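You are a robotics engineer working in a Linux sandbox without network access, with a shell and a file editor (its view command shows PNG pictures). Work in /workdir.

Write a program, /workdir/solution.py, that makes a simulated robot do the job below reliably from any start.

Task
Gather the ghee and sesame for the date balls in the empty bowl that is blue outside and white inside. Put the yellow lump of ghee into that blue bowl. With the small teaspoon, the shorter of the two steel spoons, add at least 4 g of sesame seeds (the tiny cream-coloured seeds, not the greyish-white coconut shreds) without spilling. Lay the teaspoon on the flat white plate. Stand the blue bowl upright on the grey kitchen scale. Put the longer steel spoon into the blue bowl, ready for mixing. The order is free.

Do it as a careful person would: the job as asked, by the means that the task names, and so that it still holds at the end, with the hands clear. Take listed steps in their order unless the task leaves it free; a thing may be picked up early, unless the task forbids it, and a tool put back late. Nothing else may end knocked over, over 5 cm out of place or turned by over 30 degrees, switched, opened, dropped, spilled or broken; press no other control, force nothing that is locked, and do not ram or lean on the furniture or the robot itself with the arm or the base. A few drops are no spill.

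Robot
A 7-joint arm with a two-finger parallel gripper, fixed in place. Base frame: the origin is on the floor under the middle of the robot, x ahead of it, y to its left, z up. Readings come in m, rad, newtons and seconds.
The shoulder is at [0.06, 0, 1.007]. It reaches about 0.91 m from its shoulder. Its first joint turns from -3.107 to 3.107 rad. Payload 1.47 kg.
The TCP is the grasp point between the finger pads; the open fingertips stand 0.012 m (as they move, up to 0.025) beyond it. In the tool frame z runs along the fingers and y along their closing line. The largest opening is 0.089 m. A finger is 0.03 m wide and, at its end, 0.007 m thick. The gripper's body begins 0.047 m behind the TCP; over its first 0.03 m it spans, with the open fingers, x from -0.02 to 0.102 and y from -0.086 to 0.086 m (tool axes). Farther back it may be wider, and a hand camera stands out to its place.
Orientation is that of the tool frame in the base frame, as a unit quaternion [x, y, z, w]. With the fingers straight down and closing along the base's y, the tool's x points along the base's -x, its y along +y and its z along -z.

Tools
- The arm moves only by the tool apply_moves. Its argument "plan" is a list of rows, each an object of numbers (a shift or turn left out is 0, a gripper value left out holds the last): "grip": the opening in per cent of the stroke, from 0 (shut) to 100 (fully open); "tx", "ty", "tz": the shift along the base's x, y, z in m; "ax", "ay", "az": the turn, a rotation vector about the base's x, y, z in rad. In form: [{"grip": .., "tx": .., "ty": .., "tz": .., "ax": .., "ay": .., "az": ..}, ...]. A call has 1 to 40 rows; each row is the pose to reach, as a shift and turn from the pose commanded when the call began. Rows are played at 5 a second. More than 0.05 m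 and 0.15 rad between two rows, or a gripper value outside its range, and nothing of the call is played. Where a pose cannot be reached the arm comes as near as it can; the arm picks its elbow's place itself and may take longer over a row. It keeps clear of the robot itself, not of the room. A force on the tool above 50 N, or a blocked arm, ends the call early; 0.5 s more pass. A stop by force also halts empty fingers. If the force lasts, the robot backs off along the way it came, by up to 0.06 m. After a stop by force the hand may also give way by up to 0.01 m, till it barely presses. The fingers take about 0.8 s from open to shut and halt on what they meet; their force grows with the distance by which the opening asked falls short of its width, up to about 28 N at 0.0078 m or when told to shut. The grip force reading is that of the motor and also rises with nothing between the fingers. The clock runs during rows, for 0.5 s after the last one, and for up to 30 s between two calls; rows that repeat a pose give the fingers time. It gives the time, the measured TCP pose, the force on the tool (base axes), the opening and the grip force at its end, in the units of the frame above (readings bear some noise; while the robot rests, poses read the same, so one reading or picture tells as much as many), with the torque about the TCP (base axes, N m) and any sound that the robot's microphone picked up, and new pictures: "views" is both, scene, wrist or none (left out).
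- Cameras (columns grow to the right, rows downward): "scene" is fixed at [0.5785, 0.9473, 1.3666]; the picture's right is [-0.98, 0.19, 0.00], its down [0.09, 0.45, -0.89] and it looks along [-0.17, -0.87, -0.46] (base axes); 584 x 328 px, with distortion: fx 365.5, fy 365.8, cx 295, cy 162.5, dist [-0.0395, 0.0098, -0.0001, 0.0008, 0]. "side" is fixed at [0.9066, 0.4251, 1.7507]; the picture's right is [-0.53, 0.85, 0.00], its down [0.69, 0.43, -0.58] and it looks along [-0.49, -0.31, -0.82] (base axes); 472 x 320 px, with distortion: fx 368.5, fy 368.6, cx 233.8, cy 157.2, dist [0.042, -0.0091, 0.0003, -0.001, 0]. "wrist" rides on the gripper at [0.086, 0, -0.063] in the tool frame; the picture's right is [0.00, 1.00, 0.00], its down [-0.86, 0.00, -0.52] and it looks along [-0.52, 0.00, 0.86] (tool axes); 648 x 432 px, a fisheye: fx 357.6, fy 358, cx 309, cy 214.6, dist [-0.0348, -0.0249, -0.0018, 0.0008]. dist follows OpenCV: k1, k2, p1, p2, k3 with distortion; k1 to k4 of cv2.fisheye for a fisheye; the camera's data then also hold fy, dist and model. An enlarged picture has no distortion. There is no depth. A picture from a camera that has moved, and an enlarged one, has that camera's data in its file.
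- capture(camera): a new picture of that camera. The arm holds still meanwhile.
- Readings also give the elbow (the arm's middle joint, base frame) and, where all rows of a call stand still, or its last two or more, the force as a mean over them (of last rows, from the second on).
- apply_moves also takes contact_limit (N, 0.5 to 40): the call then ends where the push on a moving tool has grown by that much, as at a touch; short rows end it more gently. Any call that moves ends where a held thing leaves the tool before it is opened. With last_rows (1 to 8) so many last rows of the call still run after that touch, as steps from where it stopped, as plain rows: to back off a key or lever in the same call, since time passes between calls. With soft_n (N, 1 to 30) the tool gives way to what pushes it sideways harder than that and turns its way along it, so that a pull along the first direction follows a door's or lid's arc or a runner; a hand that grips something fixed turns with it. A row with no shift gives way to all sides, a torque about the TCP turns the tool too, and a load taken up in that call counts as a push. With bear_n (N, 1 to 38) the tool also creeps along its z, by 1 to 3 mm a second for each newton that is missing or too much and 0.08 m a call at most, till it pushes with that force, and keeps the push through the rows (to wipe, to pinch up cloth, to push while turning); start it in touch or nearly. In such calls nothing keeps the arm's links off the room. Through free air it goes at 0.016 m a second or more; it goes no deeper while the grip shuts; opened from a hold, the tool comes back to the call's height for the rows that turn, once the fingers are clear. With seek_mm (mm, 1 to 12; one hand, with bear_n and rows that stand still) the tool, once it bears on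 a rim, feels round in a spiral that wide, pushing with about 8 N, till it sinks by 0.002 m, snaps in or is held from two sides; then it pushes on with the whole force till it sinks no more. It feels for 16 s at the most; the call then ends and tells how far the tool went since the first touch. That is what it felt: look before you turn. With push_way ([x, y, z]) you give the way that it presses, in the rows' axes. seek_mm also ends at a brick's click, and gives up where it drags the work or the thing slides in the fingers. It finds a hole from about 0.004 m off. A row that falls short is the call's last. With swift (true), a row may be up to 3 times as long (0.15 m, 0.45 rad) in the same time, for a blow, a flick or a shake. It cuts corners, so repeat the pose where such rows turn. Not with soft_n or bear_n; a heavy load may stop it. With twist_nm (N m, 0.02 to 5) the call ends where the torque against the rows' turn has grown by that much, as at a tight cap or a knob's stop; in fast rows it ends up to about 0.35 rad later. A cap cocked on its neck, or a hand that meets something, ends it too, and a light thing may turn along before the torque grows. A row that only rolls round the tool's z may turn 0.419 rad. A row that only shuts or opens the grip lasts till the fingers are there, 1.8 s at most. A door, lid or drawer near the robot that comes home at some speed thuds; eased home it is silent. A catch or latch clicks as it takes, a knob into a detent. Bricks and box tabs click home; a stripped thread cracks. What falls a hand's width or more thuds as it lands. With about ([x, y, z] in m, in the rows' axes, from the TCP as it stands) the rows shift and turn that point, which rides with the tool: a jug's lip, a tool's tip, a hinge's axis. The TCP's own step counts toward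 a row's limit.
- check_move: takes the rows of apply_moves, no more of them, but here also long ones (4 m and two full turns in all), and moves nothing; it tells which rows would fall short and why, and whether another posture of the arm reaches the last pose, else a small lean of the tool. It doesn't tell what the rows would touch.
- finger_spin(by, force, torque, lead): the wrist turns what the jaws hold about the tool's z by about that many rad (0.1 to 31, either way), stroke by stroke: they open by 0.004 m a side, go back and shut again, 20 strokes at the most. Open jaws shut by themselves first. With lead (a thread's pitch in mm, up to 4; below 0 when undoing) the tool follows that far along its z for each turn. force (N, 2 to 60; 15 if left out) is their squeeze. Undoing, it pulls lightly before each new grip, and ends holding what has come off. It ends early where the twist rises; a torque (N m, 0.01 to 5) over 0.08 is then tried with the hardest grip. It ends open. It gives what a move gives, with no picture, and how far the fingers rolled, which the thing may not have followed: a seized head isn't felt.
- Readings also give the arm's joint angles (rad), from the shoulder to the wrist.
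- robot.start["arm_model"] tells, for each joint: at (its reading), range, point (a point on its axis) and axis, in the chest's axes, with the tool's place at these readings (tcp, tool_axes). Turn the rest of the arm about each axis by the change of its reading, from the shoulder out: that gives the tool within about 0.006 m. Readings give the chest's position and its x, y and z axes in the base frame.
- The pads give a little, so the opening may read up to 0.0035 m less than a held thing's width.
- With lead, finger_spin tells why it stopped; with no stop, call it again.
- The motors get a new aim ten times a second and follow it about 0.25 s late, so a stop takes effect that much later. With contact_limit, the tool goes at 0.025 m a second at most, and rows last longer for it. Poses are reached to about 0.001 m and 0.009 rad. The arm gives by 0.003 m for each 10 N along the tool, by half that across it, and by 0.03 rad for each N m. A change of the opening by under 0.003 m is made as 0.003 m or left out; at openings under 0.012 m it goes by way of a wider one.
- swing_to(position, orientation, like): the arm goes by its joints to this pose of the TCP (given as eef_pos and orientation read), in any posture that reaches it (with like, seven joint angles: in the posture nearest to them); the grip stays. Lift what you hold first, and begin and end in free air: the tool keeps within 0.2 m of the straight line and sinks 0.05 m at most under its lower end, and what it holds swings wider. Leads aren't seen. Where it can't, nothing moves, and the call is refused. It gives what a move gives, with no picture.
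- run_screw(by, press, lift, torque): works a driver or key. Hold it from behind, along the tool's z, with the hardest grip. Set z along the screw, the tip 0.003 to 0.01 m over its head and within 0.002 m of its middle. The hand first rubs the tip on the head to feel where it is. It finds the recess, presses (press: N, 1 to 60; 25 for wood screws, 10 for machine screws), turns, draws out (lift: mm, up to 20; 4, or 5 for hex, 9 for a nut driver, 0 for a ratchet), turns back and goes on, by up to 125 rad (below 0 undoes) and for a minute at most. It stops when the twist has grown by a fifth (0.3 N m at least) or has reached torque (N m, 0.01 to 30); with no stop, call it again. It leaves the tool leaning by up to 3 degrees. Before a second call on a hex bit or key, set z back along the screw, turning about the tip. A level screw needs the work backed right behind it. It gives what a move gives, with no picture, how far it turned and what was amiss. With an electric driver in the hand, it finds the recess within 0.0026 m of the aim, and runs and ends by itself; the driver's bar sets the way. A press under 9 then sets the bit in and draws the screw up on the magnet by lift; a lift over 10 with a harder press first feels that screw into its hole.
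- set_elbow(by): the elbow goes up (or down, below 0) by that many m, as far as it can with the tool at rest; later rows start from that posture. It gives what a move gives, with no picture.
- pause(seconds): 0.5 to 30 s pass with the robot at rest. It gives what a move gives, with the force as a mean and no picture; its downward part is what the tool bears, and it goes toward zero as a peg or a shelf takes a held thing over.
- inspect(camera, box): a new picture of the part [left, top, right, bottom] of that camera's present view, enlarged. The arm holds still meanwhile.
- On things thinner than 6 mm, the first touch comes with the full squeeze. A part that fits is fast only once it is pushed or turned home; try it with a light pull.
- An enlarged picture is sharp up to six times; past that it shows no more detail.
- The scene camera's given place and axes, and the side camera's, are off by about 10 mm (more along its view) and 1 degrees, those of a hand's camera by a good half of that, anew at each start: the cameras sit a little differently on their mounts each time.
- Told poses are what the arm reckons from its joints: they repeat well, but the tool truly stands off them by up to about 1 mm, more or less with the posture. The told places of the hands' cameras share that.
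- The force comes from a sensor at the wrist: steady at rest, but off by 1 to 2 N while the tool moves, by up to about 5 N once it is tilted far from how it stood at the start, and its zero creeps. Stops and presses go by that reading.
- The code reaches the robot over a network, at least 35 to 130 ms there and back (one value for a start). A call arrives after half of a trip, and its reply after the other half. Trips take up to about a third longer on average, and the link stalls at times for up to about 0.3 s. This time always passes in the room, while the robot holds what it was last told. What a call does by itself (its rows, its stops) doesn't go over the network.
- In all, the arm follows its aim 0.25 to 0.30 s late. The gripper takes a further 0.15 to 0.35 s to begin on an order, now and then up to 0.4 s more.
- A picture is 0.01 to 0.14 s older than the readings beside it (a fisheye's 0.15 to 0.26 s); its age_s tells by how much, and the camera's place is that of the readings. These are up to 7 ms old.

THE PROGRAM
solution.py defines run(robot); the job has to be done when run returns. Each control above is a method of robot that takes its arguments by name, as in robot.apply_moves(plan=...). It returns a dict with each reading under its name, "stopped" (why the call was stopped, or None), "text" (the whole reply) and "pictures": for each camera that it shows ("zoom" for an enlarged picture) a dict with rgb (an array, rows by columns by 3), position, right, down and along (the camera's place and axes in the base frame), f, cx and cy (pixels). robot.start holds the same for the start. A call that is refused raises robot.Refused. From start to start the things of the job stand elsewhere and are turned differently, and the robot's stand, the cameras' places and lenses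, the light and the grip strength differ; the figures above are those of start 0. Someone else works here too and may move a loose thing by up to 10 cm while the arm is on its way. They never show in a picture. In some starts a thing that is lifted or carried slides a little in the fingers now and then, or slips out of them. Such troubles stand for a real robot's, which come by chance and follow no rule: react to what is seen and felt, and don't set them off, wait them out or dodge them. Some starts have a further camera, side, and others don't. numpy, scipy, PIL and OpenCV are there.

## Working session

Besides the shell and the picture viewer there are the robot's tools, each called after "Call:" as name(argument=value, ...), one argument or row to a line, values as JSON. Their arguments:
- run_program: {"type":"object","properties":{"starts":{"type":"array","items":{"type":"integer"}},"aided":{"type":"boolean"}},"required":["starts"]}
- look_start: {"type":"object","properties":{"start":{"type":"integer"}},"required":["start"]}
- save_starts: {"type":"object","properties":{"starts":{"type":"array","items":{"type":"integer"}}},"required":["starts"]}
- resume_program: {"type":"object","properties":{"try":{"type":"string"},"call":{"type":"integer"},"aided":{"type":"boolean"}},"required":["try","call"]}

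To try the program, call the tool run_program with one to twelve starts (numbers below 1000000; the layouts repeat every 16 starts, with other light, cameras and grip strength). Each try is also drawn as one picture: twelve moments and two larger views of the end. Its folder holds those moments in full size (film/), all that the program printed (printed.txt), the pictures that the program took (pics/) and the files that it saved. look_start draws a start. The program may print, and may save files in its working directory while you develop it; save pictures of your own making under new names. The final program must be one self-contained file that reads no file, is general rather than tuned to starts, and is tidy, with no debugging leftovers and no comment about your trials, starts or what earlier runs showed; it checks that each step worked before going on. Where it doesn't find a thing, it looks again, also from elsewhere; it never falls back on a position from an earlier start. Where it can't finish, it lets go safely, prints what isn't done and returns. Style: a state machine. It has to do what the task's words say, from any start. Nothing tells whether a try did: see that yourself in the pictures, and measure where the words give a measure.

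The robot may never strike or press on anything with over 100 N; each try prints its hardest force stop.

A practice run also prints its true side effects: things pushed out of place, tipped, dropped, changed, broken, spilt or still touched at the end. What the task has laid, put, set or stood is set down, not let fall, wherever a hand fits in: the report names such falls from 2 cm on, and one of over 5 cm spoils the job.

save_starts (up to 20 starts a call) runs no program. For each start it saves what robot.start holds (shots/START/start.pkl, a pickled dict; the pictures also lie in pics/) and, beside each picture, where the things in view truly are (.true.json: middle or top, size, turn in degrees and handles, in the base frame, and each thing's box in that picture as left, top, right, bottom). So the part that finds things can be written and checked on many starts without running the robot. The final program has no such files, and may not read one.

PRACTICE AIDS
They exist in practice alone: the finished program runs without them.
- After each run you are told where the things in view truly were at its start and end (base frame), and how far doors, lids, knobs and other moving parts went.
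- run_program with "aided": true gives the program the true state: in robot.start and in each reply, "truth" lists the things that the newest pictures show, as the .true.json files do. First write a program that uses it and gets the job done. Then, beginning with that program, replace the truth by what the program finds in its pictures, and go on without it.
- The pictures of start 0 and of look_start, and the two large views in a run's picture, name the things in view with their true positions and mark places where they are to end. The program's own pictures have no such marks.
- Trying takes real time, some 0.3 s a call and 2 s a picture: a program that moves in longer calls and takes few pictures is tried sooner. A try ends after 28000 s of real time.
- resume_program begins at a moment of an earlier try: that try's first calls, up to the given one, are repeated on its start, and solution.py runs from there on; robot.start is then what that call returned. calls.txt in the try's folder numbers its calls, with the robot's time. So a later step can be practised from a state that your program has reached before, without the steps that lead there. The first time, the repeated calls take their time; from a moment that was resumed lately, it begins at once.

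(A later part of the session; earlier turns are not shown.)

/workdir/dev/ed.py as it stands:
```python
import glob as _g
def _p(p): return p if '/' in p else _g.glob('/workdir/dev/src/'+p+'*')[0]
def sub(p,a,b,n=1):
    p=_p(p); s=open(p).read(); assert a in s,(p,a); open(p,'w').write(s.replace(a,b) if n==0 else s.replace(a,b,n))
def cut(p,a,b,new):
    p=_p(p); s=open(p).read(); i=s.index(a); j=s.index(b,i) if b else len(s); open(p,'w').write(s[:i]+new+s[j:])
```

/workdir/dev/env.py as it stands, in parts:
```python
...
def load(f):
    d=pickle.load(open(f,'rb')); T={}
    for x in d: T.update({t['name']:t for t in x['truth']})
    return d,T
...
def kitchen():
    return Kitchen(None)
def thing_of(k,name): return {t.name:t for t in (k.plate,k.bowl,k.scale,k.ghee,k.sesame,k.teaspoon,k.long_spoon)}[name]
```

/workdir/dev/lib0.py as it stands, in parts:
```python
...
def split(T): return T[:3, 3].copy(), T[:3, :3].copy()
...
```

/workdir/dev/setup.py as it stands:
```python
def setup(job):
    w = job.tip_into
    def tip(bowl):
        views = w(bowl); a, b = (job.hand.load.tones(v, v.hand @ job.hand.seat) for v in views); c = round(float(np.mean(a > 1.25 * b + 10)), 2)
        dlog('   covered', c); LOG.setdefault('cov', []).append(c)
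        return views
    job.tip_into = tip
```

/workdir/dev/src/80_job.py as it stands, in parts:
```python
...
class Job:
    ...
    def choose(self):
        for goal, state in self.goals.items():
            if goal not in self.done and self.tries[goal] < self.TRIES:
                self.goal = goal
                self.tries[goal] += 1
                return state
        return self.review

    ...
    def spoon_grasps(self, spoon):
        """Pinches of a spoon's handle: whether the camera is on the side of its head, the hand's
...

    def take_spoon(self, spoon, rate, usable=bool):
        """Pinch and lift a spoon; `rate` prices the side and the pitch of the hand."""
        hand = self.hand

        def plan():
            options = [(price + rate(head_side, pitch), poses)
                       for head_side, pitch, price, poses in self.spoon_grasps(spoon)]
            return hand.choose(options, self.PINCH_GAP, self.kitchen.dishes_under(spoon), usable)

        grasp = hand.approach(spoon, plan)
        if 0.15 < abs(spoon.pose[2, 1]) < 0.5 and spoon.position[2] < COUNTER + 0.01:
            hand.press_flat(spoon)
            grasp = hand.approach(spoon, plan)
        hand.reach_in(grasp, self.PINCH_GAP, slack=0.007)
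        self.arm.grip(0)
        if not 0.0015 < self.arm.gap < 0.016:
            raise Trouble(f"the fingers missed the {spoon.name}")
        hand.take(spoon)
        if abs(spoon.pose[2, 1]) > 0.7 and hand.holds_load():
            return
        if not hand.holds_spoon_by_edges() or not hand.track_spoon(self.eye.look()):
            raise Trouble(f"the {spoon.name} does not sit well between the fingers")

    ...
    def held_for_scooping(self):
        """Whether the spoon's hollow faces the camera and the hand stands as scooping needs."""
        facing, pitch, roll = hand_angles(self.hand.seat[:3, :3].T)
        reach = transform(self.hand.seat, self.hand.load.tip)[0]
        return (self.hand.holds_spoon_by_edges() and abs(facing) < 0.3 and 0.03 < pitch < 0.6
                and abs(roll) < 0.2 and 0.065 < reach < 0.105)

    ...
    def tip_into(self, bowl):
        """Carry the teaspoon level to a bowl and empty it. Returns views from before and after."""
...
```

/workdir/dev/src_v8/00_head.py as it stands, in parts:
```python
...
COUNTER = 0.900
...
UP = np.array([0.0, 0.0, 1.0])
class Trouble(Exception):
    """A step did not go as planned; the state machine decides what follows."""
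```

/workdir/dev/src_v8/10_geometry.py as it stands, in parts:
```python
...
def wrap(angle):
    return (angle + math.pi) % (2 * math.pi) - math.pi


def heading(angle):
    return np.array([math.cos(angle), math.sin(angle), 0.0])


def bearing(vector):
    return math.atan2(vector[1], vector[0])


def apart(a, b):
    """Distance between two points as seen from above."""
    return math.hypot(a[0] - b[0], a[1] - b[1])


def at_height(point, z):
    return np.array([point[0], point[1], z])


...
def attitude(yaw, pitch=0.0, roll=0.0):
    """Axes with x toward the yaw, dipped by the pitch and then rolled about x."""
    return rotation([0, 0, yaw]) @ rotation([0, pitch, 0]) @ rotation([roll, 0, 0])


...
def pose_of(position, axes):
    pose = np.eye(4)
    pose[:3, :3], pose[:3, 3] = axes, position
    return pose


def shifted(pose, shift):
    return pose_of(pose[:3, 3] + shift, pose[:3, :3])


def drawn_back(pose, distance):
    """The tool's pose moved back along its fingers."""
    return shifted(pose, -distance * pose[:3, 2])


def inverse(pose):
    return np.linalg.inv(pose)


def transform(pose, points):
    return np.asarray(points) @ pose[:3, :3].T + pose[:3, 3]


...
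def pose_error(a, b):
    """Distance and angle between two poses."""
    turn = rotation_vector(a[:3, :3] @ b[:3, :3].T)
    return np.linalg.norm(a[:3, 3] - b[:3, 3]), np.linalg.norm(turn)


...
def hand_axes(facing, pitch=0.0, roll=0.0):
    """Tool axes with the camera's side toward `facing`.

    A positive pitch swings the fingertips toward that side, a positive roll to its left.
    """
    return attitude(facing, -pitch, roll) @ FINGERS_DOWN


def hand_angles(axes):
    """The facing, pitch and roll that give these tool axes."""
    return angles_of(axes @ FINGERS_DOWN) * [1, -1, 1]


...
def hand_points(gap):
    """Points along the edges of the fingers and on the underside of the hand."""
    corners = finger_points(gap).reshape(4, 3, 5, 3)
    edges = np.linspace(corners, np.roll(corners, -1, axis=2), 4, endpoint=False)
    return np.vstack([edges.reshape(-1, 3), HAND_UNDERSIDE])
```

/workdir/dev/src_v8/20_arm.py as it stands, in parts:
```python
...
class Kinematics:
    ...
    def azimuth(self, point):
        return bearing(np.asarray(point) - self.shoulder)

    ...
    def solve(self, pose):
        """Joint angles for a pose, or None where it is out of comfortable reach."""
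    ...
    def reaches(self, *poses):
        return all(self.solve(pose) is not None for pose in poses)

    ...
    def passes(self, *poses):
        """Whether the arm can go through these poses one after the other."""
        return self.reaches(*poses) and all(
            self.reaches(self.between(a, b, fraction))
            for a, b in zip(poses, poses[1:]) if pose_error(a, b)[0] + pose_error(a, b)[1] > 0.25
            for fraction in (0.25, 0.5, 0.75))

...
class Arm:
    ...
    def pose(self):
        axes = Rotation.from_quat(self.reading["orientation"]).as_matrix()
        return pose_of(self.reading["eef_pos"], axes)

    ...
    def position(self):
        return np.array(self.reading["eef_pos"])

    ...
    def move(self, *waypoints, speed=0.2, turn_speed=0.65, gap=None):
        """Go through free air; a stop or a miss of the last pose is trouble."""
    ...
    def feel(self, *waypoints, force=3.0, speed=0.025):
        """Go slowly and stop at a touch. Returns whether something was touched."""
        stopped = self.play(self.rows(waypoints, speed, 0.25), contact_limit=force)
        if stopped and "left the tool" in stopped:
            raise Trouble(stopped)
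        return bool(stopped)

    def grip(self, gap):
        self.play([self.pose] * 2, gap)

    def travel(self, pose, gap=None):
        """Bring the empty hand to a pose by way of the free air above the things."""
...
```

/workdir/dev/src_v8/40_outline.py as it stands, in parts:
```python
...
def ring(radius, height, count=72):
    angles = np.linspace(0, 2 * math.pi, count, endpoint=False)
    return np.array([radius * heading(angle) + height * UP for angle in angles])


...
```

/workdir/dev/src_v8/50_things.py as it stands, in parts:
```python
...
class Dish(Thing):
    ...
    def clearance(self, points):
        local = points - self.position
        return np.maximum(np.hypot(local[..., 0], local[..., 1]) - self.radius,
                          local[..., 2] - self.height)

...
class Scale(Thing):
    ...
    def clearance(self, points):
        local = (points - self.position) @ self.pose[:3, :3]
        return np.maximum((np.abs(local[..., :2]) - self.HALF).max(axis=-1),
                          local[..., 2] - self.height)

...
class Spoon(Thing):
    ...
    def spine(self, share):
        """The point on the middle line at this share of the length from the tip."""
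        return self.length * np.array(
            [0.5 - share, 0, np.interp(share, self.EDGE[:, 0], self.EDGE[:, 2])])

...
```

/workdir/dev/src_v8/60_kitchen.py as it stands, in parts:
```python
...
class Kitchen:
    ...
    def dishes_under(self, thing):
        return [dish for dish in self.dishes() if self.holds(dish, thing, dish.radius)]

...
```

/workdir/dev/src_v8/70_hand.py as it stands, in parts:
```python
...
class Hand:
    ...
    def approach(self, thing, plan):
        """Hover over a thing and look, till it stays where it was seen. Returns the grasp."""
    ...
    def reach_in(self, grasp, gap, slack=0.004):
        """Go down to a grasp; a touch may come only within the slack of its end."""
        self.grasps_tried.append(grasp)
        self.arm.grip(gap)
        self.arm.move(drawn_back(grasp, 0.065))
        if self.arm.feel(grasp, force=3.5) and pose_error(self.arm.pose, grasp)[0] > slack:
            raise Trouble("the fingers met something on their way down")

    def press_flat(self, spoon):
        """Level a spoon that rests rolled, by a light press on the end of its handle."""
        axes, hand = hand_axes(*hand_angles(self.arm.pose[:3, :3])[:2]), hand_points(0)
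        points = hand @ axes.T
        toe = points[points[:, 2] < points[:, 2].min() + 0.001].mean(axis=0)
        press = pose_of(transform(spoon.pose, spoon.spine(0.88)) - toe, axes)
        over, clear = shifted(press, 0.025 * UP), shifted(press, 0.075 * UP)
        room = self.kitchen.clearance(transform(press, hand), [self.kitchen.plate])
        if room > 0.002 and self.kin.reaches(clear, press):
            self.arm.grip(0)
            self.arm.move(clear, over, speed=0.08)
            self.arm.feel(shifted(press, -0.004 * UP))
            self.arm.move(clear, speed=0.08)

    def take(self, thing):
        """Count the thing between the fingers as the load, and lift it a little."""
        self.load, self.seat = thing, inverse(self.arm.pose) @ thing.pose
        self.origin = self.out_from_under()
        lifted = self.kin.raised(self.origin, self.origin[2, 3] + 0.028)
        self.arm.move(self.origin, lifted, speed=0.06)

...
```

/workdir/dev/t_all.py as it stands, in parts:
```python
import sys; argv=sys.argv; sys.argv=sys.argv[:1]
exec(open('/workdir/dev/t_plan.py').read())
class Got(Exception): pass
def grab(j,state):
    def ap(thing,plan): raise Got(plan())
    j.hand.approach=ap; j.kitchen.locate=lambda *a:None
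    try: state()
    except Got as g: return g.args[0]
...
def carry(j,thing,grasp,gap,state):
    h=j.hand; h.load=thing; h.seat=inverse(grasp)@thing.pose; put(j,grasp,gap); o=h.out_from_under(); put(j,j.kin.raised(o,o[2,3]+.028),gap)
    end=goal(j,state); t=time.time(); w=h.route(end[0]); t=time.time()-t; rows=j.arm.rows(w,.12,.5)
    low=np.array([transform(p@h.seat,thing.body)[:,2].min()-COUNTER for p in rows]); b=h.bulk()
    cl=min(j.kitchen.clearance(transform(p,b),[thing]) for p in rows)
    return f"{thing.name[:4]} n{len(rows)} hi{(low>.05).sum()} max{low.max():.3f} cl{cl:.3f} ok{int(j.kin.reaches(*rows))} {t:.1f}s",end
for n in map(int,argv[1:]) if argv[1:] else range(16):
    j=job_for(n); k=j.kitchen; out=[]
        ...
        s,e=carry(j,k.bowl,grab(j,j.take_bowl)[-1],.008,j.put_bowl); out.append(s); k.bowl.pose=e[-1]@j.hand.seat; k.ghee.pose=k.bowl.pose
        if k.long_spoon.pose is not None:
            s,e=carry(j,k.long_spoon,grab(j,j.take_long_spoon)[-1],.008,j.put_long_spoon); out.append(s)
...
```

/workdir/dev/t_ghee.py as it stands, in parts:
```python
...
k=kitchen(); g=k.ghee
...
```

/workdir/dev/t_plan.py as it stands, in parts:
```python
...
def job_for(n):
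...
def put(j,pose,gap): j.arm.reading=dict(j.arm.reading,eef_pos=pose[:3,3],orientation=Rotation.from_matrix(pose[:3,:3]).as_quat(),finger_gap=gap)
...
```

View /workdir/v/m.jpg

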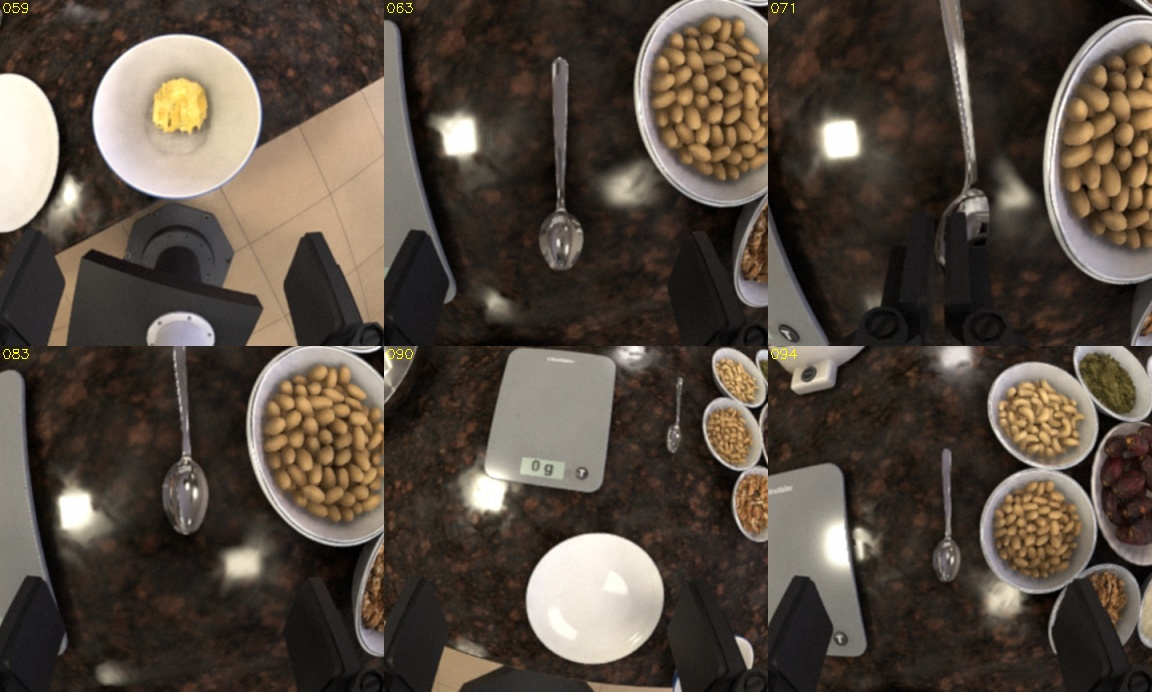

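```bash
cd /workdir; cat > dev/t_reach.py <<'EOF'
import sys; sys.argv=sys.argv[:1]
exec(open('/workdir/dev/t_plan.py').read())
j=job_for(9); k=j.kitchen; sp=k.teaspoon; kin=j.kin
print(kin.shoulder, [ (np.round(a['range'],2) if isinstance(a,dict) else a) for a in [j.robot.start['arm_model']['range']]])
sp.pose=pose_of([.583,.489,.9],attitude(math.radians(-138)))
for hs,pitch,price,poses in j.spoon_grasps(sp):
    if price<0.01:
        print(hs,pitch,[ (round(float(np.linalg.norm(transform(p,[0,0,-.25])-kin.shoulder)),3), None if kin.solve(p) is None else np.round(kin.solve(p),2).tolist()) for p in poses])
print(sum(1 for _ in j.spoon_grasps(sp)), sum(kin.passes(*p) for *_,p in j.spoon_grasps(sp)))
EOF
python dev/t_reach.py; python - <<'EOF'
import json,glob
for f in sorted(glob.glob('/workdir/runs/037_start6057/pics/*_wrist.json'))[11:22]:
    d=json.load(open(f)); print(f[-14:-11],d['position'],d['along'])
EOF
```

```text
[ 0.06   -0.0001  1.007 ] [[[-3.05433, 3.05433], [-2.02458, 2.05949], [-3.05433, 3.05433], [-0.05236, 3.15905], [-3.05433, 3.05433], [-1.65806, 3.10669], [-3.05433, 3.05433]]]
87 7
063 [0.5691, 0.482, 1.0888] [-0.1816, -0.1551, -0.971]
071 [0.587, 0.4962, 1.0464] [-0.1858, -0.1595, -0.9695]
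083 [0.5534, 0.4687, 1.0939] [-0.0932, -0.0811, -0.9924]
090 [0.3479, 0.4472, 1.3199] [-0.0033, -0.0063, -1.0]
094 [0.5825, 0.4868, 1.2118] [-0.0018, -0.0016, -1.0]
098 [0.3468, 0.4463, 1.3202] [0.0, -0.0029, -1.0]
102 [0.5842, 0.4881, 1.2105] [-0.0016, -0.0022, -1.0]
106 [0.3471, 0.4461, 1.3203] [-0.0034, -0.0029, -1.0]
110 [0.5856, 0.4856, 1.2095] [0.003, 0.0006, -1.0]
114 [0.3478, 0.4457, 1.32] [-0.009, -0.0038, -1.0]
118 [0.5825, 0.4869, 1.2104] [-0.0011, -0.0027, -1.0]
```

```bash
cd /workdir; cat > dev/t_mc.py <<'EOF'
import sys; argv=sys.argv; sys.argv=sys.argv[:1]
src=open('/workdir/dev/t_all.py').read().split('for n in map')[0].replace('import sys; argv=sys.argv; sys.argv=sys.argv[:1]',''); exec(src)
rng=np.random.default_rng(int(argv[2]) if argv[2:] else 0); what=argv[1].split(','); N=int(argv[3]) if argv[3:] else 6
def moved(k,t):
    for _ in range(200):
        d=rng.uniform(.04,.1)*heading(rng.uniform(0,6.28)); P=pose_of(t.position+d,attitude(rng.uniform(-.3,.3))@t.pose[:3,:3])
        body=transform(P,t.outline.points if t is k.scale else t.body); body[:,2]=.9
        if t is k.ghee:
            if apart(P[:3,3],k.plate.position)<.06: return P
            continue
        if k.clearance(body,[t])>.012 and (body[:,0]+body[:,1]).min()>.36 and k.other_bowls and min(apart(b,k.sesame.position+[.06,.11,0]) for b in body)>.1: return P
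for name in what:
  bad=n_all=0; skews=[]
  for n in range(16):
    for rep in range(N):
        j=job_for(n); k=j.kitchen
        if k.sesame.pose is None: continue
        if k.scale.pose is None: k.scale.pose=pose_of(k.sesame.position+[-.275,.37,0],attitude(0.85))
        t=thing_of(k,name.replace('_',' '))
        if t.pose is None: continue
        P=moved(k,t)
        if P is None: continue
        t.pose=P; n_all+=1; step=''
        try:
            if name in('ghee','blue_bowl') and k.ghee.pose is not None: step='ghee'; carry(j,k.ghee,grab(j,j.take_ghee)[-1],.05,j.put_ghee)
            k.ghee.pose=k.bowl.pose
            if name in('teaspoon','plate','sesame','blue_bowl'):
                step='take'; g=grab(j,j.take_teaspoon)[-1]; skews.append(abs(hand_angles((inverse(k.teaspoon.pose)@g)[:3,:3])[2]))
                step='lay'; s,e=carry(j,k.teaspoon,g,.0075,j.lay_teaspoon); k.teaspoon.pose=e[-1]@j.hand.seat
            if name in('plate','sesame','blue_bowl'):
                step='retake'; g=grab(j,j.take_teaspoon)[-1]; step='scoop'; s,e=carry(j,k.teaspoon,g,.0075,j.scoop)
                if not j.held_for_scooping(): raise Trouble('not held for scooping')
                put(j,e[-1],.0075); step='pour'
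                def mv(*a,**kw): raise Got(a)
                j.arm.move=mv
                try: j.tip_into(k.bowl)
                except Got: pass
            if name in('blue_bowl','scale'):
                step='bowl'; s,e=carry(j,k.bowl,grab(j,j.take_bowl)[-1],.008,j.put_bowl); k.bowl.pose=e[-1]@j.hand.seat
            if name=='long_spoon': k.bowl.pose=pose_of(transform(k.scale.pose,k.scale.PAN),np.eye(3))
            k.ghee.pose=k.bowl.pose
            if name in('long_spoon','scale') and k.long_spoon.pose is not None:
                step='long'; g=grab(j,j.take_long_spoon)[-1]; skews.append(abs(hand_angles((inverse(k.long_spoon.pose)@g)[:3,:3])[2])); carry(j,k.long_spoon,g,.008,j.put_long_spoon)
        except Trouble as e:
            bad+=1; print('  ',name,n,step,e,np.round(P[:3,3],3),'r',round(apart(P[:3,3],j.kin.shoulder),3),'rel yaw',round(wrap(bearing(P[:3,0])-j.kin.azimuth(P[:3,3])),1),flush=True)
  print(name,bad,'of',n_all,'skew>.1',sum(s>.1 for s in skews),'>.2',sum(s>.2 for s in skews),flush=True)
EOF
(timeout 560 python dev/t_mc.py teaspoon,long_spoon,ghee 0 8 > v/mc1.txt 2>&1 &  timeout 560 python dev/t_mc.py blue_bowl,plate,sesame,scale 0 4 > v/mc2.txt 2>&1; wait); cat v/mc1.txt v/mc2.txt | cut -c1-130
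```

```text
   teaspoon 1 take the place is out of reach [0.571 0.459 0.9  ] r 0.687 rel yaw 3.1
   teaspoon 1 take the place is out of reach [0.57  0.469 0.9  ] r 0.693 rel yaw -2.9
   teaspoon 2 take the place is out of reach [0.556 0.449 0.9  ] r 0.669 rel yaw 3.1
   teaspoon 2 take the place is out of reach [0.556 0.45  0.9  ] r 0.669 rel yaw -2.9
   teaspoon 6 take the place is out of reach [0.561 0.526 0.9  ] r 0.726 rel yaw 3.0
   teaspoon 9 take the place is out of reach [0.576 0.479 0.9  ] r 0.704 rel yaw -3.0
   teaspoon 15 take the place is out of reach [0.492 0.453 0.9  ] r 0.626 rel yaw -3.1
teaspoon 7 of 128 skew>.1 11 >.2 1
long_spoon 0 of 128 skew>.1 1 >.2 0
ghee 0 of 128 skew>.1 0 >.2 0
blue_bowl 0 of 64 skew>.1 4 >.2 0
plate 0 of 64 skew>.1 4 >.2 0
sesame 0 of 64 skew>.1 4 >.2 0
scale 0 of 64 skew>.1 3 >.2 0
```

```bash
cd /workdir; python - <<'EOF'
exec(open('dev/ed.py').read())
cut('70','''    def press_flat(self''','''    def take(self''','''    def pressing(self, spoon):
        """The poses over and on the end of a spoon's handle for the shut fingertips."""
        end, options = transform(spoon.pose, spoon.spine(0.88)), []
        for turn, pitch in itertools.product(range(12), (0, 0.2, -0.2, 0.4, -0.4, 0.6)):
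            axes = hand_axes(bearing(spoon.pose[:3, 0]) + turn * math.pi / 6, pitch)
            points = hand_points(0) @ axes.T
            toe = points[points[:, 2] < points[:, 2].min() + 0.001].mean(axis=0)
            press = pose_of(end - toe, axes)
            options.append((0.5 * abs(pitch), [drawn_back(press, 0.08), press]))
        return self.choose(options, 0, self.kitchen.dishes_under(spoon))

    def way_out(self, spoon):
        """The shift that gives a spoon's handle the most room and brings it well within reach."""
        handle = transform(spoon.pose, spoon.handle)

        def merit(shift):
            far = max(apart(spoon.position + shift, self.kin.shoulder) - 0.6, 0)
            return min(self.kitchen.clearance((handle + shift) * [1, 1, 0]), 0.06) - 0.3 * far

        return max(np.vstack([ring(0.03, 0, 16), ring(0.05, 0, 16)]), key=merit)

    def press(self, spoon, shift):
        """Press lightly on the end of a spoon's handle, which levels it, and slide it along."""
        over, press = self.pressing(spoon)
        self.arm.travel(over, 0)
        self.arm.move(drawn_back(press, 0.06))
        self.arm.feel(press, shifted(press, -0.005 * UP))
        if pose_error(self.arm.pose, press)[0] > 0.008:
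            raise Trouble("the fingers met something on their way down")
        slid = shifted(self.arm.pose, shift)
        self.arm.move(slid, speed=0.03)
        self.arm.move(drawn_back(slid, 0.06), speed=0.08)
        spoon.pose = shifted(spoon.pose, shift / 2)

''')
cut('80','''    def take_spoon(self''','''        self.arm.grip(0)
        if not 0.0015''','''    def hemmed_in(self, spoon):
        """Whether a spoon lies on the worktop where no good pinch has room or is in reach."""
        return spoon.position[2] < COUNTER + 0.004 and spoon.pose[2, 2] > 0.9 and not any(
            price < 1.2 and self.kin.passes(*poses) for *_, price, poses in self.spoon_grasps(spoon))

    def take_spoon(self, spoon, rate, usable=bool):
        """Pinch and lift a spoon; `rate` prices the side and the pitch of the hand."""
        hand = self.hand

        def pinch():
            options = [(price + rate(head_side, pitch), poses)
                       for head_side, pitch, price, poses in self.spoon_grasps(spoon)]
            return hand.choose(options, self.PINCH_GAP, self.kitchen.dishes_under(spoon), usable)

        def plan():
            return hand.pressing(spoon) if self.hemmed_in(spoon) else pinch()

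        grasp = hand.approach(spoon, plan)
        hemmed_in = self.hemmed_in(spoon)
        if hemmed_in or 0.15 < abs(spoon.pose[2, 1]) < 0.5 and spoon.position[2] < COUNTER + 0.01:
            hand.press(spoon, hemmed_in * hand.way_out(spoon))
            grasp = hand.approach(spoon, pinch)
        hand.reach_in(grasp, self.PINCH_GAP, slack=0.007)
''')
s=open('dev/t_mc.py').read()
s=s.replace("t.pose=P; n_all+=1; step=''","""t.pose=P; n_all+=1; step=''
        if isinstance(t,Spoon) and j.hemmed_in(t):
            try:
                pr=j.hand.pressing(t); w=j.hand.way_out(t); room=k.clearance(np.vstack([transform(p,hand_points(0)) for p in (*pr,shifted(pr[1],w))]))
                head=transform(P,t.spine(.16)); e=transform(P,t.spine(.88))+w; yaw=bearing(head-e); A=attitude(yaw); t.pose=pose_of(at_height(e-A@t.spine(.88),.9),A)
                print('   hemmed',n,np.round(P[:2,3],3),'room',round(room,3),'hand',np.round(hand_angles(pr[1][:3,:3])-[bearing(P[:3,0]),0,0],1)[:2],'shift',np.round(w@P[:3,:3],3)[:2],'reach',j.kin.reaches(shifted(pr[1],w),drawn_back(shifted(pr[1],w),.06)),'still',j.hemmed_in(t))
            except Trouble as e: print('   no press',n,np.round(P[:2,3],3))""")
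open('dev/t_mc.py','w').write(s)
EOF
(timeout 560 python dev/t_mc.py teaspoon 0 8 > v/mc1.txt 2>&1 &  timeout 560 python dev/t_mc.py teaspoon,long_spoon 1 8 > v/mc2.txt 2>&1; wait); cat v/mc1.txt v/mc2.txt | cut -c1-150
```

```text
   hemmed 1 [0.571 0.459] room 0.004 hand [4.2 0.4] shift [ 0.025 -0.043] reach True still False
   hemmed 1 [0.57  0.469] room 0.015 hand [ 5.2 -0.4] shift [ 0.028 -0.041] reach True still False
   hemmed 2 [0.556 0.449] room 0.001 hand [2.6 0.6] shift [ 0.023 -0.044] reach True still False
   hemmed 2 [0.556 0.45 ] room 0.005 hand [2.6 0.2] shift [ 0.026 -0.042] reach True still False
   hemmed 6 [0.561 0.526] room 0.006 hand [3.1 0.4] shift [ 0.024 -0.044] reach True still False
   hemmed 7 [0.477 0.443] room 0.011 hand [ 1. -0.] shift [ 0.032 -0.039] reach True still False
   hemmed 9 [0.576 0.479] room 0.01 hand [2.6 0.4] shift [ 0.033 -0.037] reach True still False
   hemmed 10 [0.545 0.443] room 0.024 hand [ 2.6 -0. ] shift [-0.043  0.025] reach True still False
   hemmed 10 [0.526 0.428] room 0.03 hand [ 2.1 -0. ] shift [-0.034  0.036] reach True still False
   hemmed 14 [0.485 0.452] room 0.024 hand [ 2.1 -0. ] shift [-0.028  0.042] reach True still False
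   hemmed 15 [0.492 0.453] room 0.006 hand [ 1.  -0.2] shift [ 0.018 -0.047] reach True still False
teaspoon 0 of 128 skew>.1 15 >.2 1
   hemmed 1 [0.578 0.481] room 0.011 hand [-0.5 -0.4] shift [ 0.034 -0.037] reach True still False
   hemmed 3 [0.547 0.445] room 0.005 hand [ 5.8 -0.2] shift [ 0.043 -0.025] reach True still False
   hemmed 4 [0.556 0.52 ] room 0.006 hand [-3.7 -0. ] shift [-0.04   0.031] reach True still False
   hemmed 6 [0.49 0.58] room 0.006 hand [2.6 0.4] shift [0.025 0.043] reach True still False
   hemmed 9 [0.587 0.483] room 0.01 hand [-0.5 -0.4] shift [ 0.035 -0.035] reach True still False
   hemmed 10 [0.54  0.437] room 0.021 hand [ 2.1 -0. ] shift [-0.034  0.037] reach True still False
   hemmed 10 [0.549 0.45 ] room 0.012 hand [ 2.1 -0. ] shift [-0.032  0.039] reach True still False
   hemmed 12 [0.485 0.43 ] room 0.005 hand [ 3.1 -0. ] shift [0.026 0.043] reach True still False
   hemmed 15 [0.495 0.457] room 0.008 hand [-1.  -0.2] shift [ 0.021 -0.045] reach True still False
   hemmed 15 [0.456 0.545] room 0.006 hand [3.1 0.2] shift [0.026 0.043] reach True still False
teaspoon 0 of 128 skew>.1 12 >.2 0
long_spoon 0 of 128 skew>.1 0 >.2 0
```

Call:
save_starts(
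  starts=[6057],
)

```text
shots/6057: start.pkl, pics/000_scene.true.json, pics/000_wrist.true.json, pics/000_side.true.json
```

```bash
cd /workdir && ls dev dev/src && awk 'length>100 {print FILENAME": "FNR}' dev/src/*.py; wc -l dev/src/*.py; cat dev/exp.sh; cat dev/build.sh; cat dev/exp_head.py
```

```text
dev:
bowls.pkl
build.sh
build_drop.sh
collect.py
crop.py
e1.py
e2.py
e3.py
e4.py
ed.py
env.py
exp.sh
exp_a.py
exp_head.py
exp_scoop.py
hooks.py
layouts.json
lg.sh
lib0.py
mk_bowls.py
mk_spoonset.py
mkset.py
mont.py
setup.py
setup_drop.py
show.py
spoonset.pkl
src
src_v1
src_v2
src_v3
src_v4
src_v5
src_v6
src_v7
src_v8
t2.py
t3.py
t4.py
t5.py
t6.py
t_all.py
t_bowls.py
t_bowls2.py
t_cal.py
t_cov.py
t_cov2.py
t_cover.py
t_cream.py
t_disp.py
t_end.py
t_ev.py
t_exp.py
t_find.py
t_fp.py
t_fp2.py
t_fp3.py
t_ghee.py
t_guess.py
t_lean.py
t_lean2.py
t_lean3.py
t_look.py
t_mask.py
t_mc.py
t_plan.py
t_reach.py
t_rim.py
t_roll.py
t_route.py
t_search.py
t_ses.py
t_shape.py
t_track.py
t_track2.py
t_tum.py
t_z.py

dev/src:
00_head.py
10_geometry.py
20_arm.py
30_view.py
40_outline.py
50_things.py
60_kitchen.py
70_hand.py
80_job.py
dev/src/80_job.py: 192
   33 dev/src/00_head.py
  115 dev/src/10_geometry.py
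  187 dev/src/20_arm.py
  145 dev/src/30_view.py
  134 dev/src/40_outline.py
  284 dev/src/50_things.py
  249 dev/src/60_kitchen.py
  250 dev/src/70_hand.py
  429 dev/src/80_job.py
 1826 total
cd /workdir; cat dev/src/*.py dev/hooks.py dev/exp_head.py dev/exp_${1:-a}.py > solution.py
cd /workdir; if [ "$1" = final ]; then cat dev/src/*.py > solution.py; else cat dev/src/*.py dev/hooks.py dev/setup.py > solution.py; fi; python3 -m pyflakes solution.py 2>/dev/null; python3 -c "import ast;ast.parse(open('solution.py').read())"
def resumed(robot, run, i, start):
    spy = Spy(robot); spy.start = pickle.load(open(f'/workdir/shots/{start}/start.pkl', 'rb')); job = spy.job = Job(spy); job.arm.reading = robot.start
    D = pickle.load(open(f'/workdir/runs/{run}/views.pkl', 'rb')); x = D[i]; k = job.kitchen; T = {}
    for y in D[:i + 1]: T.update({t['name']: t for t in y['truth'] or []})
    job.eye.mount, job.eye.cast = x['mount'], x['cast']
    P = lambda n, z: pose_of(at_height(T[n]['centre'], T[n]['centre'][2] - z), attitude(math.radians((T[n].get('yaw') or 0) + 90 * ('scale' in n))))
    for t in (k.plate, k.bowl, k.scale, k.sesame, k.ghee, k.teaspoon, k.long_spoon):
        if NAMES[t.name] in T: t.pose = P(NAMES[t.name], MID[t.name])
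    k.other_bowls = [SmallBowl('o', pose_of(k.sesame.position + d, np.eye(3))) for d in ([-.077, .087, 0], [-.057, .2, 0], [.113, -.03, 0], [.035, .273, 0])]
    if x['load']: job.hand.load = {t.name: t for t in (k.bowl, k.ghee, k.teaspoon, k.long_spoon)}[x['load']]; job.hand.seat = x['seat']
    return job
```

```bash
cd /workdir && cat dev/src/70_hand.py
```

```text
# ---------------------------------------------------------------- taking and carrying

class Hand:
    """Takes, carries and sets down one thing at a time."""

    def __init__(self, arm, eye, kitchen):
        self.arm, self.kin, self.eye, self.kitchen = arm, arm.kin, eye, kitchen
        self.load = None
        self.seat = None
        self.origin = None
        self.seeds = False
        self.grasps_tried = []

    def holding_at(self, pose):
        """The tool's pose that brings the load to this pose."""
        return pose @ inverse(self.seat)

    def facing(self, facing, place):
        """The tool's pose that brings the load to a place, turned only about the vertical."""
        axes = attitude(facing - hand_angles(self.arm.pose[:3, :3])[0]) @ self.load_pose[:3, :3]
        return self.holding_at(pose_of(place, axes))

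    @property
    def load_pose(self):
        return self.arm.pose @ self.seat

    def choose(self, options, gap, spare=(), usable=bool):
        """From (cost, poses) options the cheapest that the arm can follow.

        Those that leave the hand little room cost more, and so do grasps that were tried before.
        """
        points = hand_points(gap)

        def cost(option):
            price, poses = option
            room = self.kitchen.clearance(np.vstack([transform(p, points) for p in poses]), spare)
            turn = pose_error(self.arm.pose, poses[0])[1]
            repeats = sum(np.all(np.less(pose_error(poses[-1], grasp), (0.009, 0.08)))
                          for grasp in self.grasps_tried)
            return price + 400 * max(0.004 - room, 0) + 0.1 * min(turn, 0.5) + 0.7 * repeats

        for _, poses in sorted(options, key=cost):
            if self.kin.passes(*poses) and usable(poses):
                return poses
        raise Trouble("the place is out of reach")

    def approach(self, thing, plan):
        """Hover over a thing and look, till it stays where it was seen. Returns the grasp."""
        self.kitchen.locate(thing)
        for _ in range(4):
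            try:
                hover = plan()[0]
            except Trouble:
                thing.pose = None
                raise
            self.arm.travel(hover, STROKE)
            if not self.kitchen.spot(thing, self.eye.look()):
                place = thing.position
                self.kitchen.seek(thing)
                if apart(thing.position, place) > 0.012:
                    continue
                self.arm.travel(plan()[0], STROKE)
            hover, grasp = plan()
            distance, angle = pose_error(self.arm.pose, hover)
            if distance < 0.035 and angle < 0.35:
                return grasp
        raise Trouble(f"the {thing.name} was not where it had been seen")

    def reach_in(self, grasp, gap, slack=0.004):
        """Go down to a grasp; a touch may come only within the slack of its end."""
        self.grasps_tried.append(grasp)
        self.arm.grip(gap)
        self.arm.move(drawn_back(grasp, 0.065))
        if self.arm.feel(grasp, force=3.5) and pose_error(self.arm.pose, grasp)[0] > slack:
            raise Trouble("the fingers met something on their way down")

    def pressing(self, spoon):
        """The poses over and on the end of a spoon's handle for the shut fingertips."""
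        end, options = transform(spoon.pose, spoon.spine(0.88)), []
        for turn, pitch in itertools.product(range(12), (0, 0.2, -0.2, 0.4, -0.4, 0.6)):
            axes = hand_axes(bearing(spoon.pose[:3, 0]) + turn * math.pi / 6, pitch)
            points = hand_points(0) @ axes.T
            toe = points[points[:, 2] < points[:, 2].min() + 0.001].mean(axis=0)
            press = pose_of(end - toe, axes)
            options.append((0.5 * abs(pitch), [drawn_back(press, 0.08), press]))
        return self.choose(options, 0, self.kitchen.dishes_under(spoon))

    def way_out(self, spoon):
        """The shift that gives a spoon's handle the most room and brings it well within reach."""
        handle = transform(spoon.pose, spoon.handle)

        def merit(shift):
            far = max(apart(spoon.position + shift, self.kin.shoulder) - 0.6, 0)
            return min(self.kitchen.clearance((handle + shift) * [1, 1, 0]), 0.06) - 0.3 * far

        return max(np.vstack([ring(0.03, 0, 16), ring(0.05, 0, 16)]), key=merit)

    def press(self, spoon, shift):
        """Press lightly on the end of a spoon's handle, which levels it, and slide it along."""
        over, press = self.pressing(spoon)
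        self.arm.travel(over, 0)
        self.arm.move(drawn_back(press, 0.06))
        self.arm.feel(press, shifted(press, -0.005 * UP))
        if pose_error(self.arm.pose, press)[0] > 0.008:
            raise Trouble("the fingers met something on their way down")
        slid = shifted(self.arm.pose, shift)
        self.arm.move(slid, speed=0.03)
        self.arm.move(drawn_back(slid, 0.06), speed=0.08)
        spoon.pose = shifted(spoon.pose, shift / 2)

    def take(self, thing):
        """Count the thing between the fingers as the load, and lift it a little."""
        self.load, self.seat = thing, inverse(self.arm.pose) @ thing.pose
        self.origin = self.out_from_under()
        lifted = self.kin.raised(self.origin, self.origin[2, 3] + 0.028)
        self.arm.move(self.origin, lifted, speed=0.06)

    def bulk(self):
        """Points on the hand and on its load, in the tool frame."""
        return np.vstack([transform(self.seat, self.load.body), hand_points(self.arm.gap)])

    def out_from_under(self):
        """The nearest pose at this height from which the load rises past the dishes' rims."""
        kitchen, points = self.kitchen, transform(self.arm.pose, self.bulk())
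        bases = kitchen.dishes_under(self.load) + [kitchen.scale]
        for distance, way in itertools.product(np.arange(0, 0.065, 0.005), ring(1, 0, 16)):
            if kitchen.clearance(points + distance * way, bases) > 0.002:
                return shifted(self.arm.pose, distance * way + min(distance, 0.002) * UP)
        return self.arm.pose

    def look_past_load(self):
        """A view with the load blanked out, after a check of how a bare spoon sits."""
        view = self.eye.look()
        if self.holds_spoon_by_edges() and not self.seeds:
            self.track_spoon(view)
        self.load.hide_in(view, self.load_pose)
        return view

    def route(self, end):
        """Waypoints to a pose that keep the load low: round the dishes rather than over them."""
        start, bulk, shares, options = self.arm.pose, self.bulk(), np.linspace(0, 1, 17), []
        aside = heading(bearing(end[:3, 3] - start[:3, 3]) + math.pi / 2)
        for delay in (0.0, 0.4, 0.7):
            straight = np.array([self.kin.between(start, end, share, delay) for share in shares])
            for swerve, bulge in itertools.product(np.linspace(-0.12, 0.12, 13), (0.6, 1.0, 1.7)):
                way = straight.copy()
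                way[:, :3, 3] += np.outer(swerve * np.sin(math.pi * shares ** bulge), aside)
                heights = way[:, 2, 3] + self.kitchen.headroom(sweep(way, bulk), [self.load])
                way[:, 2, 3] = maximum_filter1d(heights, 3)
                drop = (way @ self.seat)[:, 2, 3] - COUNTER
                options.append((np.mean(drop ** 2) + 0.002 * abs(swerve), [*way, end]))
        ways = [way for _, way in sorted(options, key=lambda option: option[0])]
        reachable = next((way for way in ways if self.kin.reaches(*way)), None)
        return reachable or [self.kin.raised(pose, COUNTER) for pose in ways[0]]

    def carry(self, end, speed=0.12):
        if pose_error(self.arm.pose, end)[0] < 0.02:
            self.arm.move(end, speed=speed)
        else:
            self.arm.move(*self.route(end), speed=speed, turn_speed=0.5)

    def bring(self, target, plan):
        """Carry the load to the first of the planned poses and look at the target from there,
        till both stay as they were seen. Returns the poses, set right by the last look."""
        for _ in range(4):
            place, seat = target.position, self.seat
            poses = plan()
            self.carry(poses[0])
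            self.check_target(target)
            if apart(target.position, place) < 0.01 and pose_error(self.seat, seat)[1] < 0.1:
                return [shifted(self.holding_at(pose @ seat), target.position - place)
                        for pose in poses]
        raise Trouble(f"the {target.name} was not where it had been seen")

    def check_target(self, target):
        """Find the target past the load; from higher up and nearer the robot if need be."""
        for _ in range(4):
            view = self.look_past_load()
            if self.kitchen.spot(target, view):
                return view
            inward = -0.03 * heading(self.kin.azimuth(self.arm.position))
            higher = self.kin.raised(shifted(self.arm.pose, inward), self.arm.position[2] + 0.045)
            self.arm.move(higher, speed=0.06)
        target.pose = None
        raise Trouble(f"the {target.name} is not where it was")

    def set_down(self, pose, force, overshoot=0.008):
        """Lower the load till it rests. One that has slid in the fingers touches early."""
        if self.arm.position[2] > pose[2, 3] + 0.035:
            self.arm.move(shifted(pose, 0.03 * UP), speed=0.06)
        for push in (force, force + 1):
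            self.arm.feel(shifted(pose, -overshoot * UP), force=push, speed=0.015)
            if self.arm.position[2] < pose[2, 3] + 0.008:
                break
        if self.arm.position[2] > pose[2, 3] + 0.027:
            raise Trouble(f"the {self.load.name} met something before it was down")

    def let_go(self, opening=0.016):
        """Open the fingers a little and draw them back."""
        self.load.pose, self.load = self.load_pose, None
        self.arm.grip(self.arm.gap + opening)
        self.arm.move(drawn_back(self.arm.pose, 0.06), speed=0.08)

    def track_spoon(self, view):
        """Find how the spoon now sits in the fingers. Returns whether it shows there."""
        outline, before, slides = self.load.held_outline, self.load_pose, []
        pinch = transform(inverse(self.seat), [0, 0, 0.017])
        for along, down, pitch in itertools.product(
                np.arange(-0.018, 0.019, 0.002), (0, 0.003), np.arange(-0.4, 0.81, 0.04)):
            axes = attitude(0, pitch)
            slides.append(before @ pose_of(pinch + axes @ ([along, 0, -down] - pinch), axes))
        likeliest = np.argsort(-outline.score([view], np.array(slides), 2.0))[:4]
        fits = [outline.fit([view], slides[k], (0.002, 0.0005, 0.0007, 0, 0.04, 0.03), pinch)
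                for k in likeliest]
        fits.append(outline.fit([view], before, (0.0005, 0.0003, 0, 0, 0.01, 0.01), pinch))

        def credit(fit):
            slip = np.linalg.norm(transform(fit.pose - before, pinch))
            return fit.score - 8 * slip - 0.25 * pose_error(fit.pose, before)[1]

        best = max(fits, key=credit)
        if best.score > 0.33:
            self.seat = inverse(self.arm.pose) @ best.pose
        return best.score > 0.33

    def holds_load(self):
        return self.load is not None and self.arm.gap > 0.0012 and self.arm.squeeze > 0.8

    def holds_spoon_by_edges(self):
        return isinstance(self.load, Spoon) and self.arm.gap > 0.0045

    def put_back(self):
        """Set the load down where it was taken."""
        self.carry(self.kin.raised(self.origin, self.origin[2, 3] + 0.03))
        self.arm.move(shifted(self.origin, 0.015 * UP), speed=0.06)
        self.put_down_here()

    def put_down_here(self):
        depth = transform(self.load_pose, self.load.body)[:, 2].min() - COUNTER + 0.005
        self.arm.feel(shifted(self.arm.pose, -depth * UP), force=3.0)
        self.let_go()

    def come_free(self):
        """Take the empty hand up and away."""
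        self.load, self.seeds = None, False
        self.arm.grip(max(self.arm.gap + 0.012, 0.02))
        if self.arm.position[2] < COUNTER + 0.1:
            self.arm.move(self.kin.raised(drawn_back(self.arm.pose, 0.05), COUNTER), speed=0.08)
```

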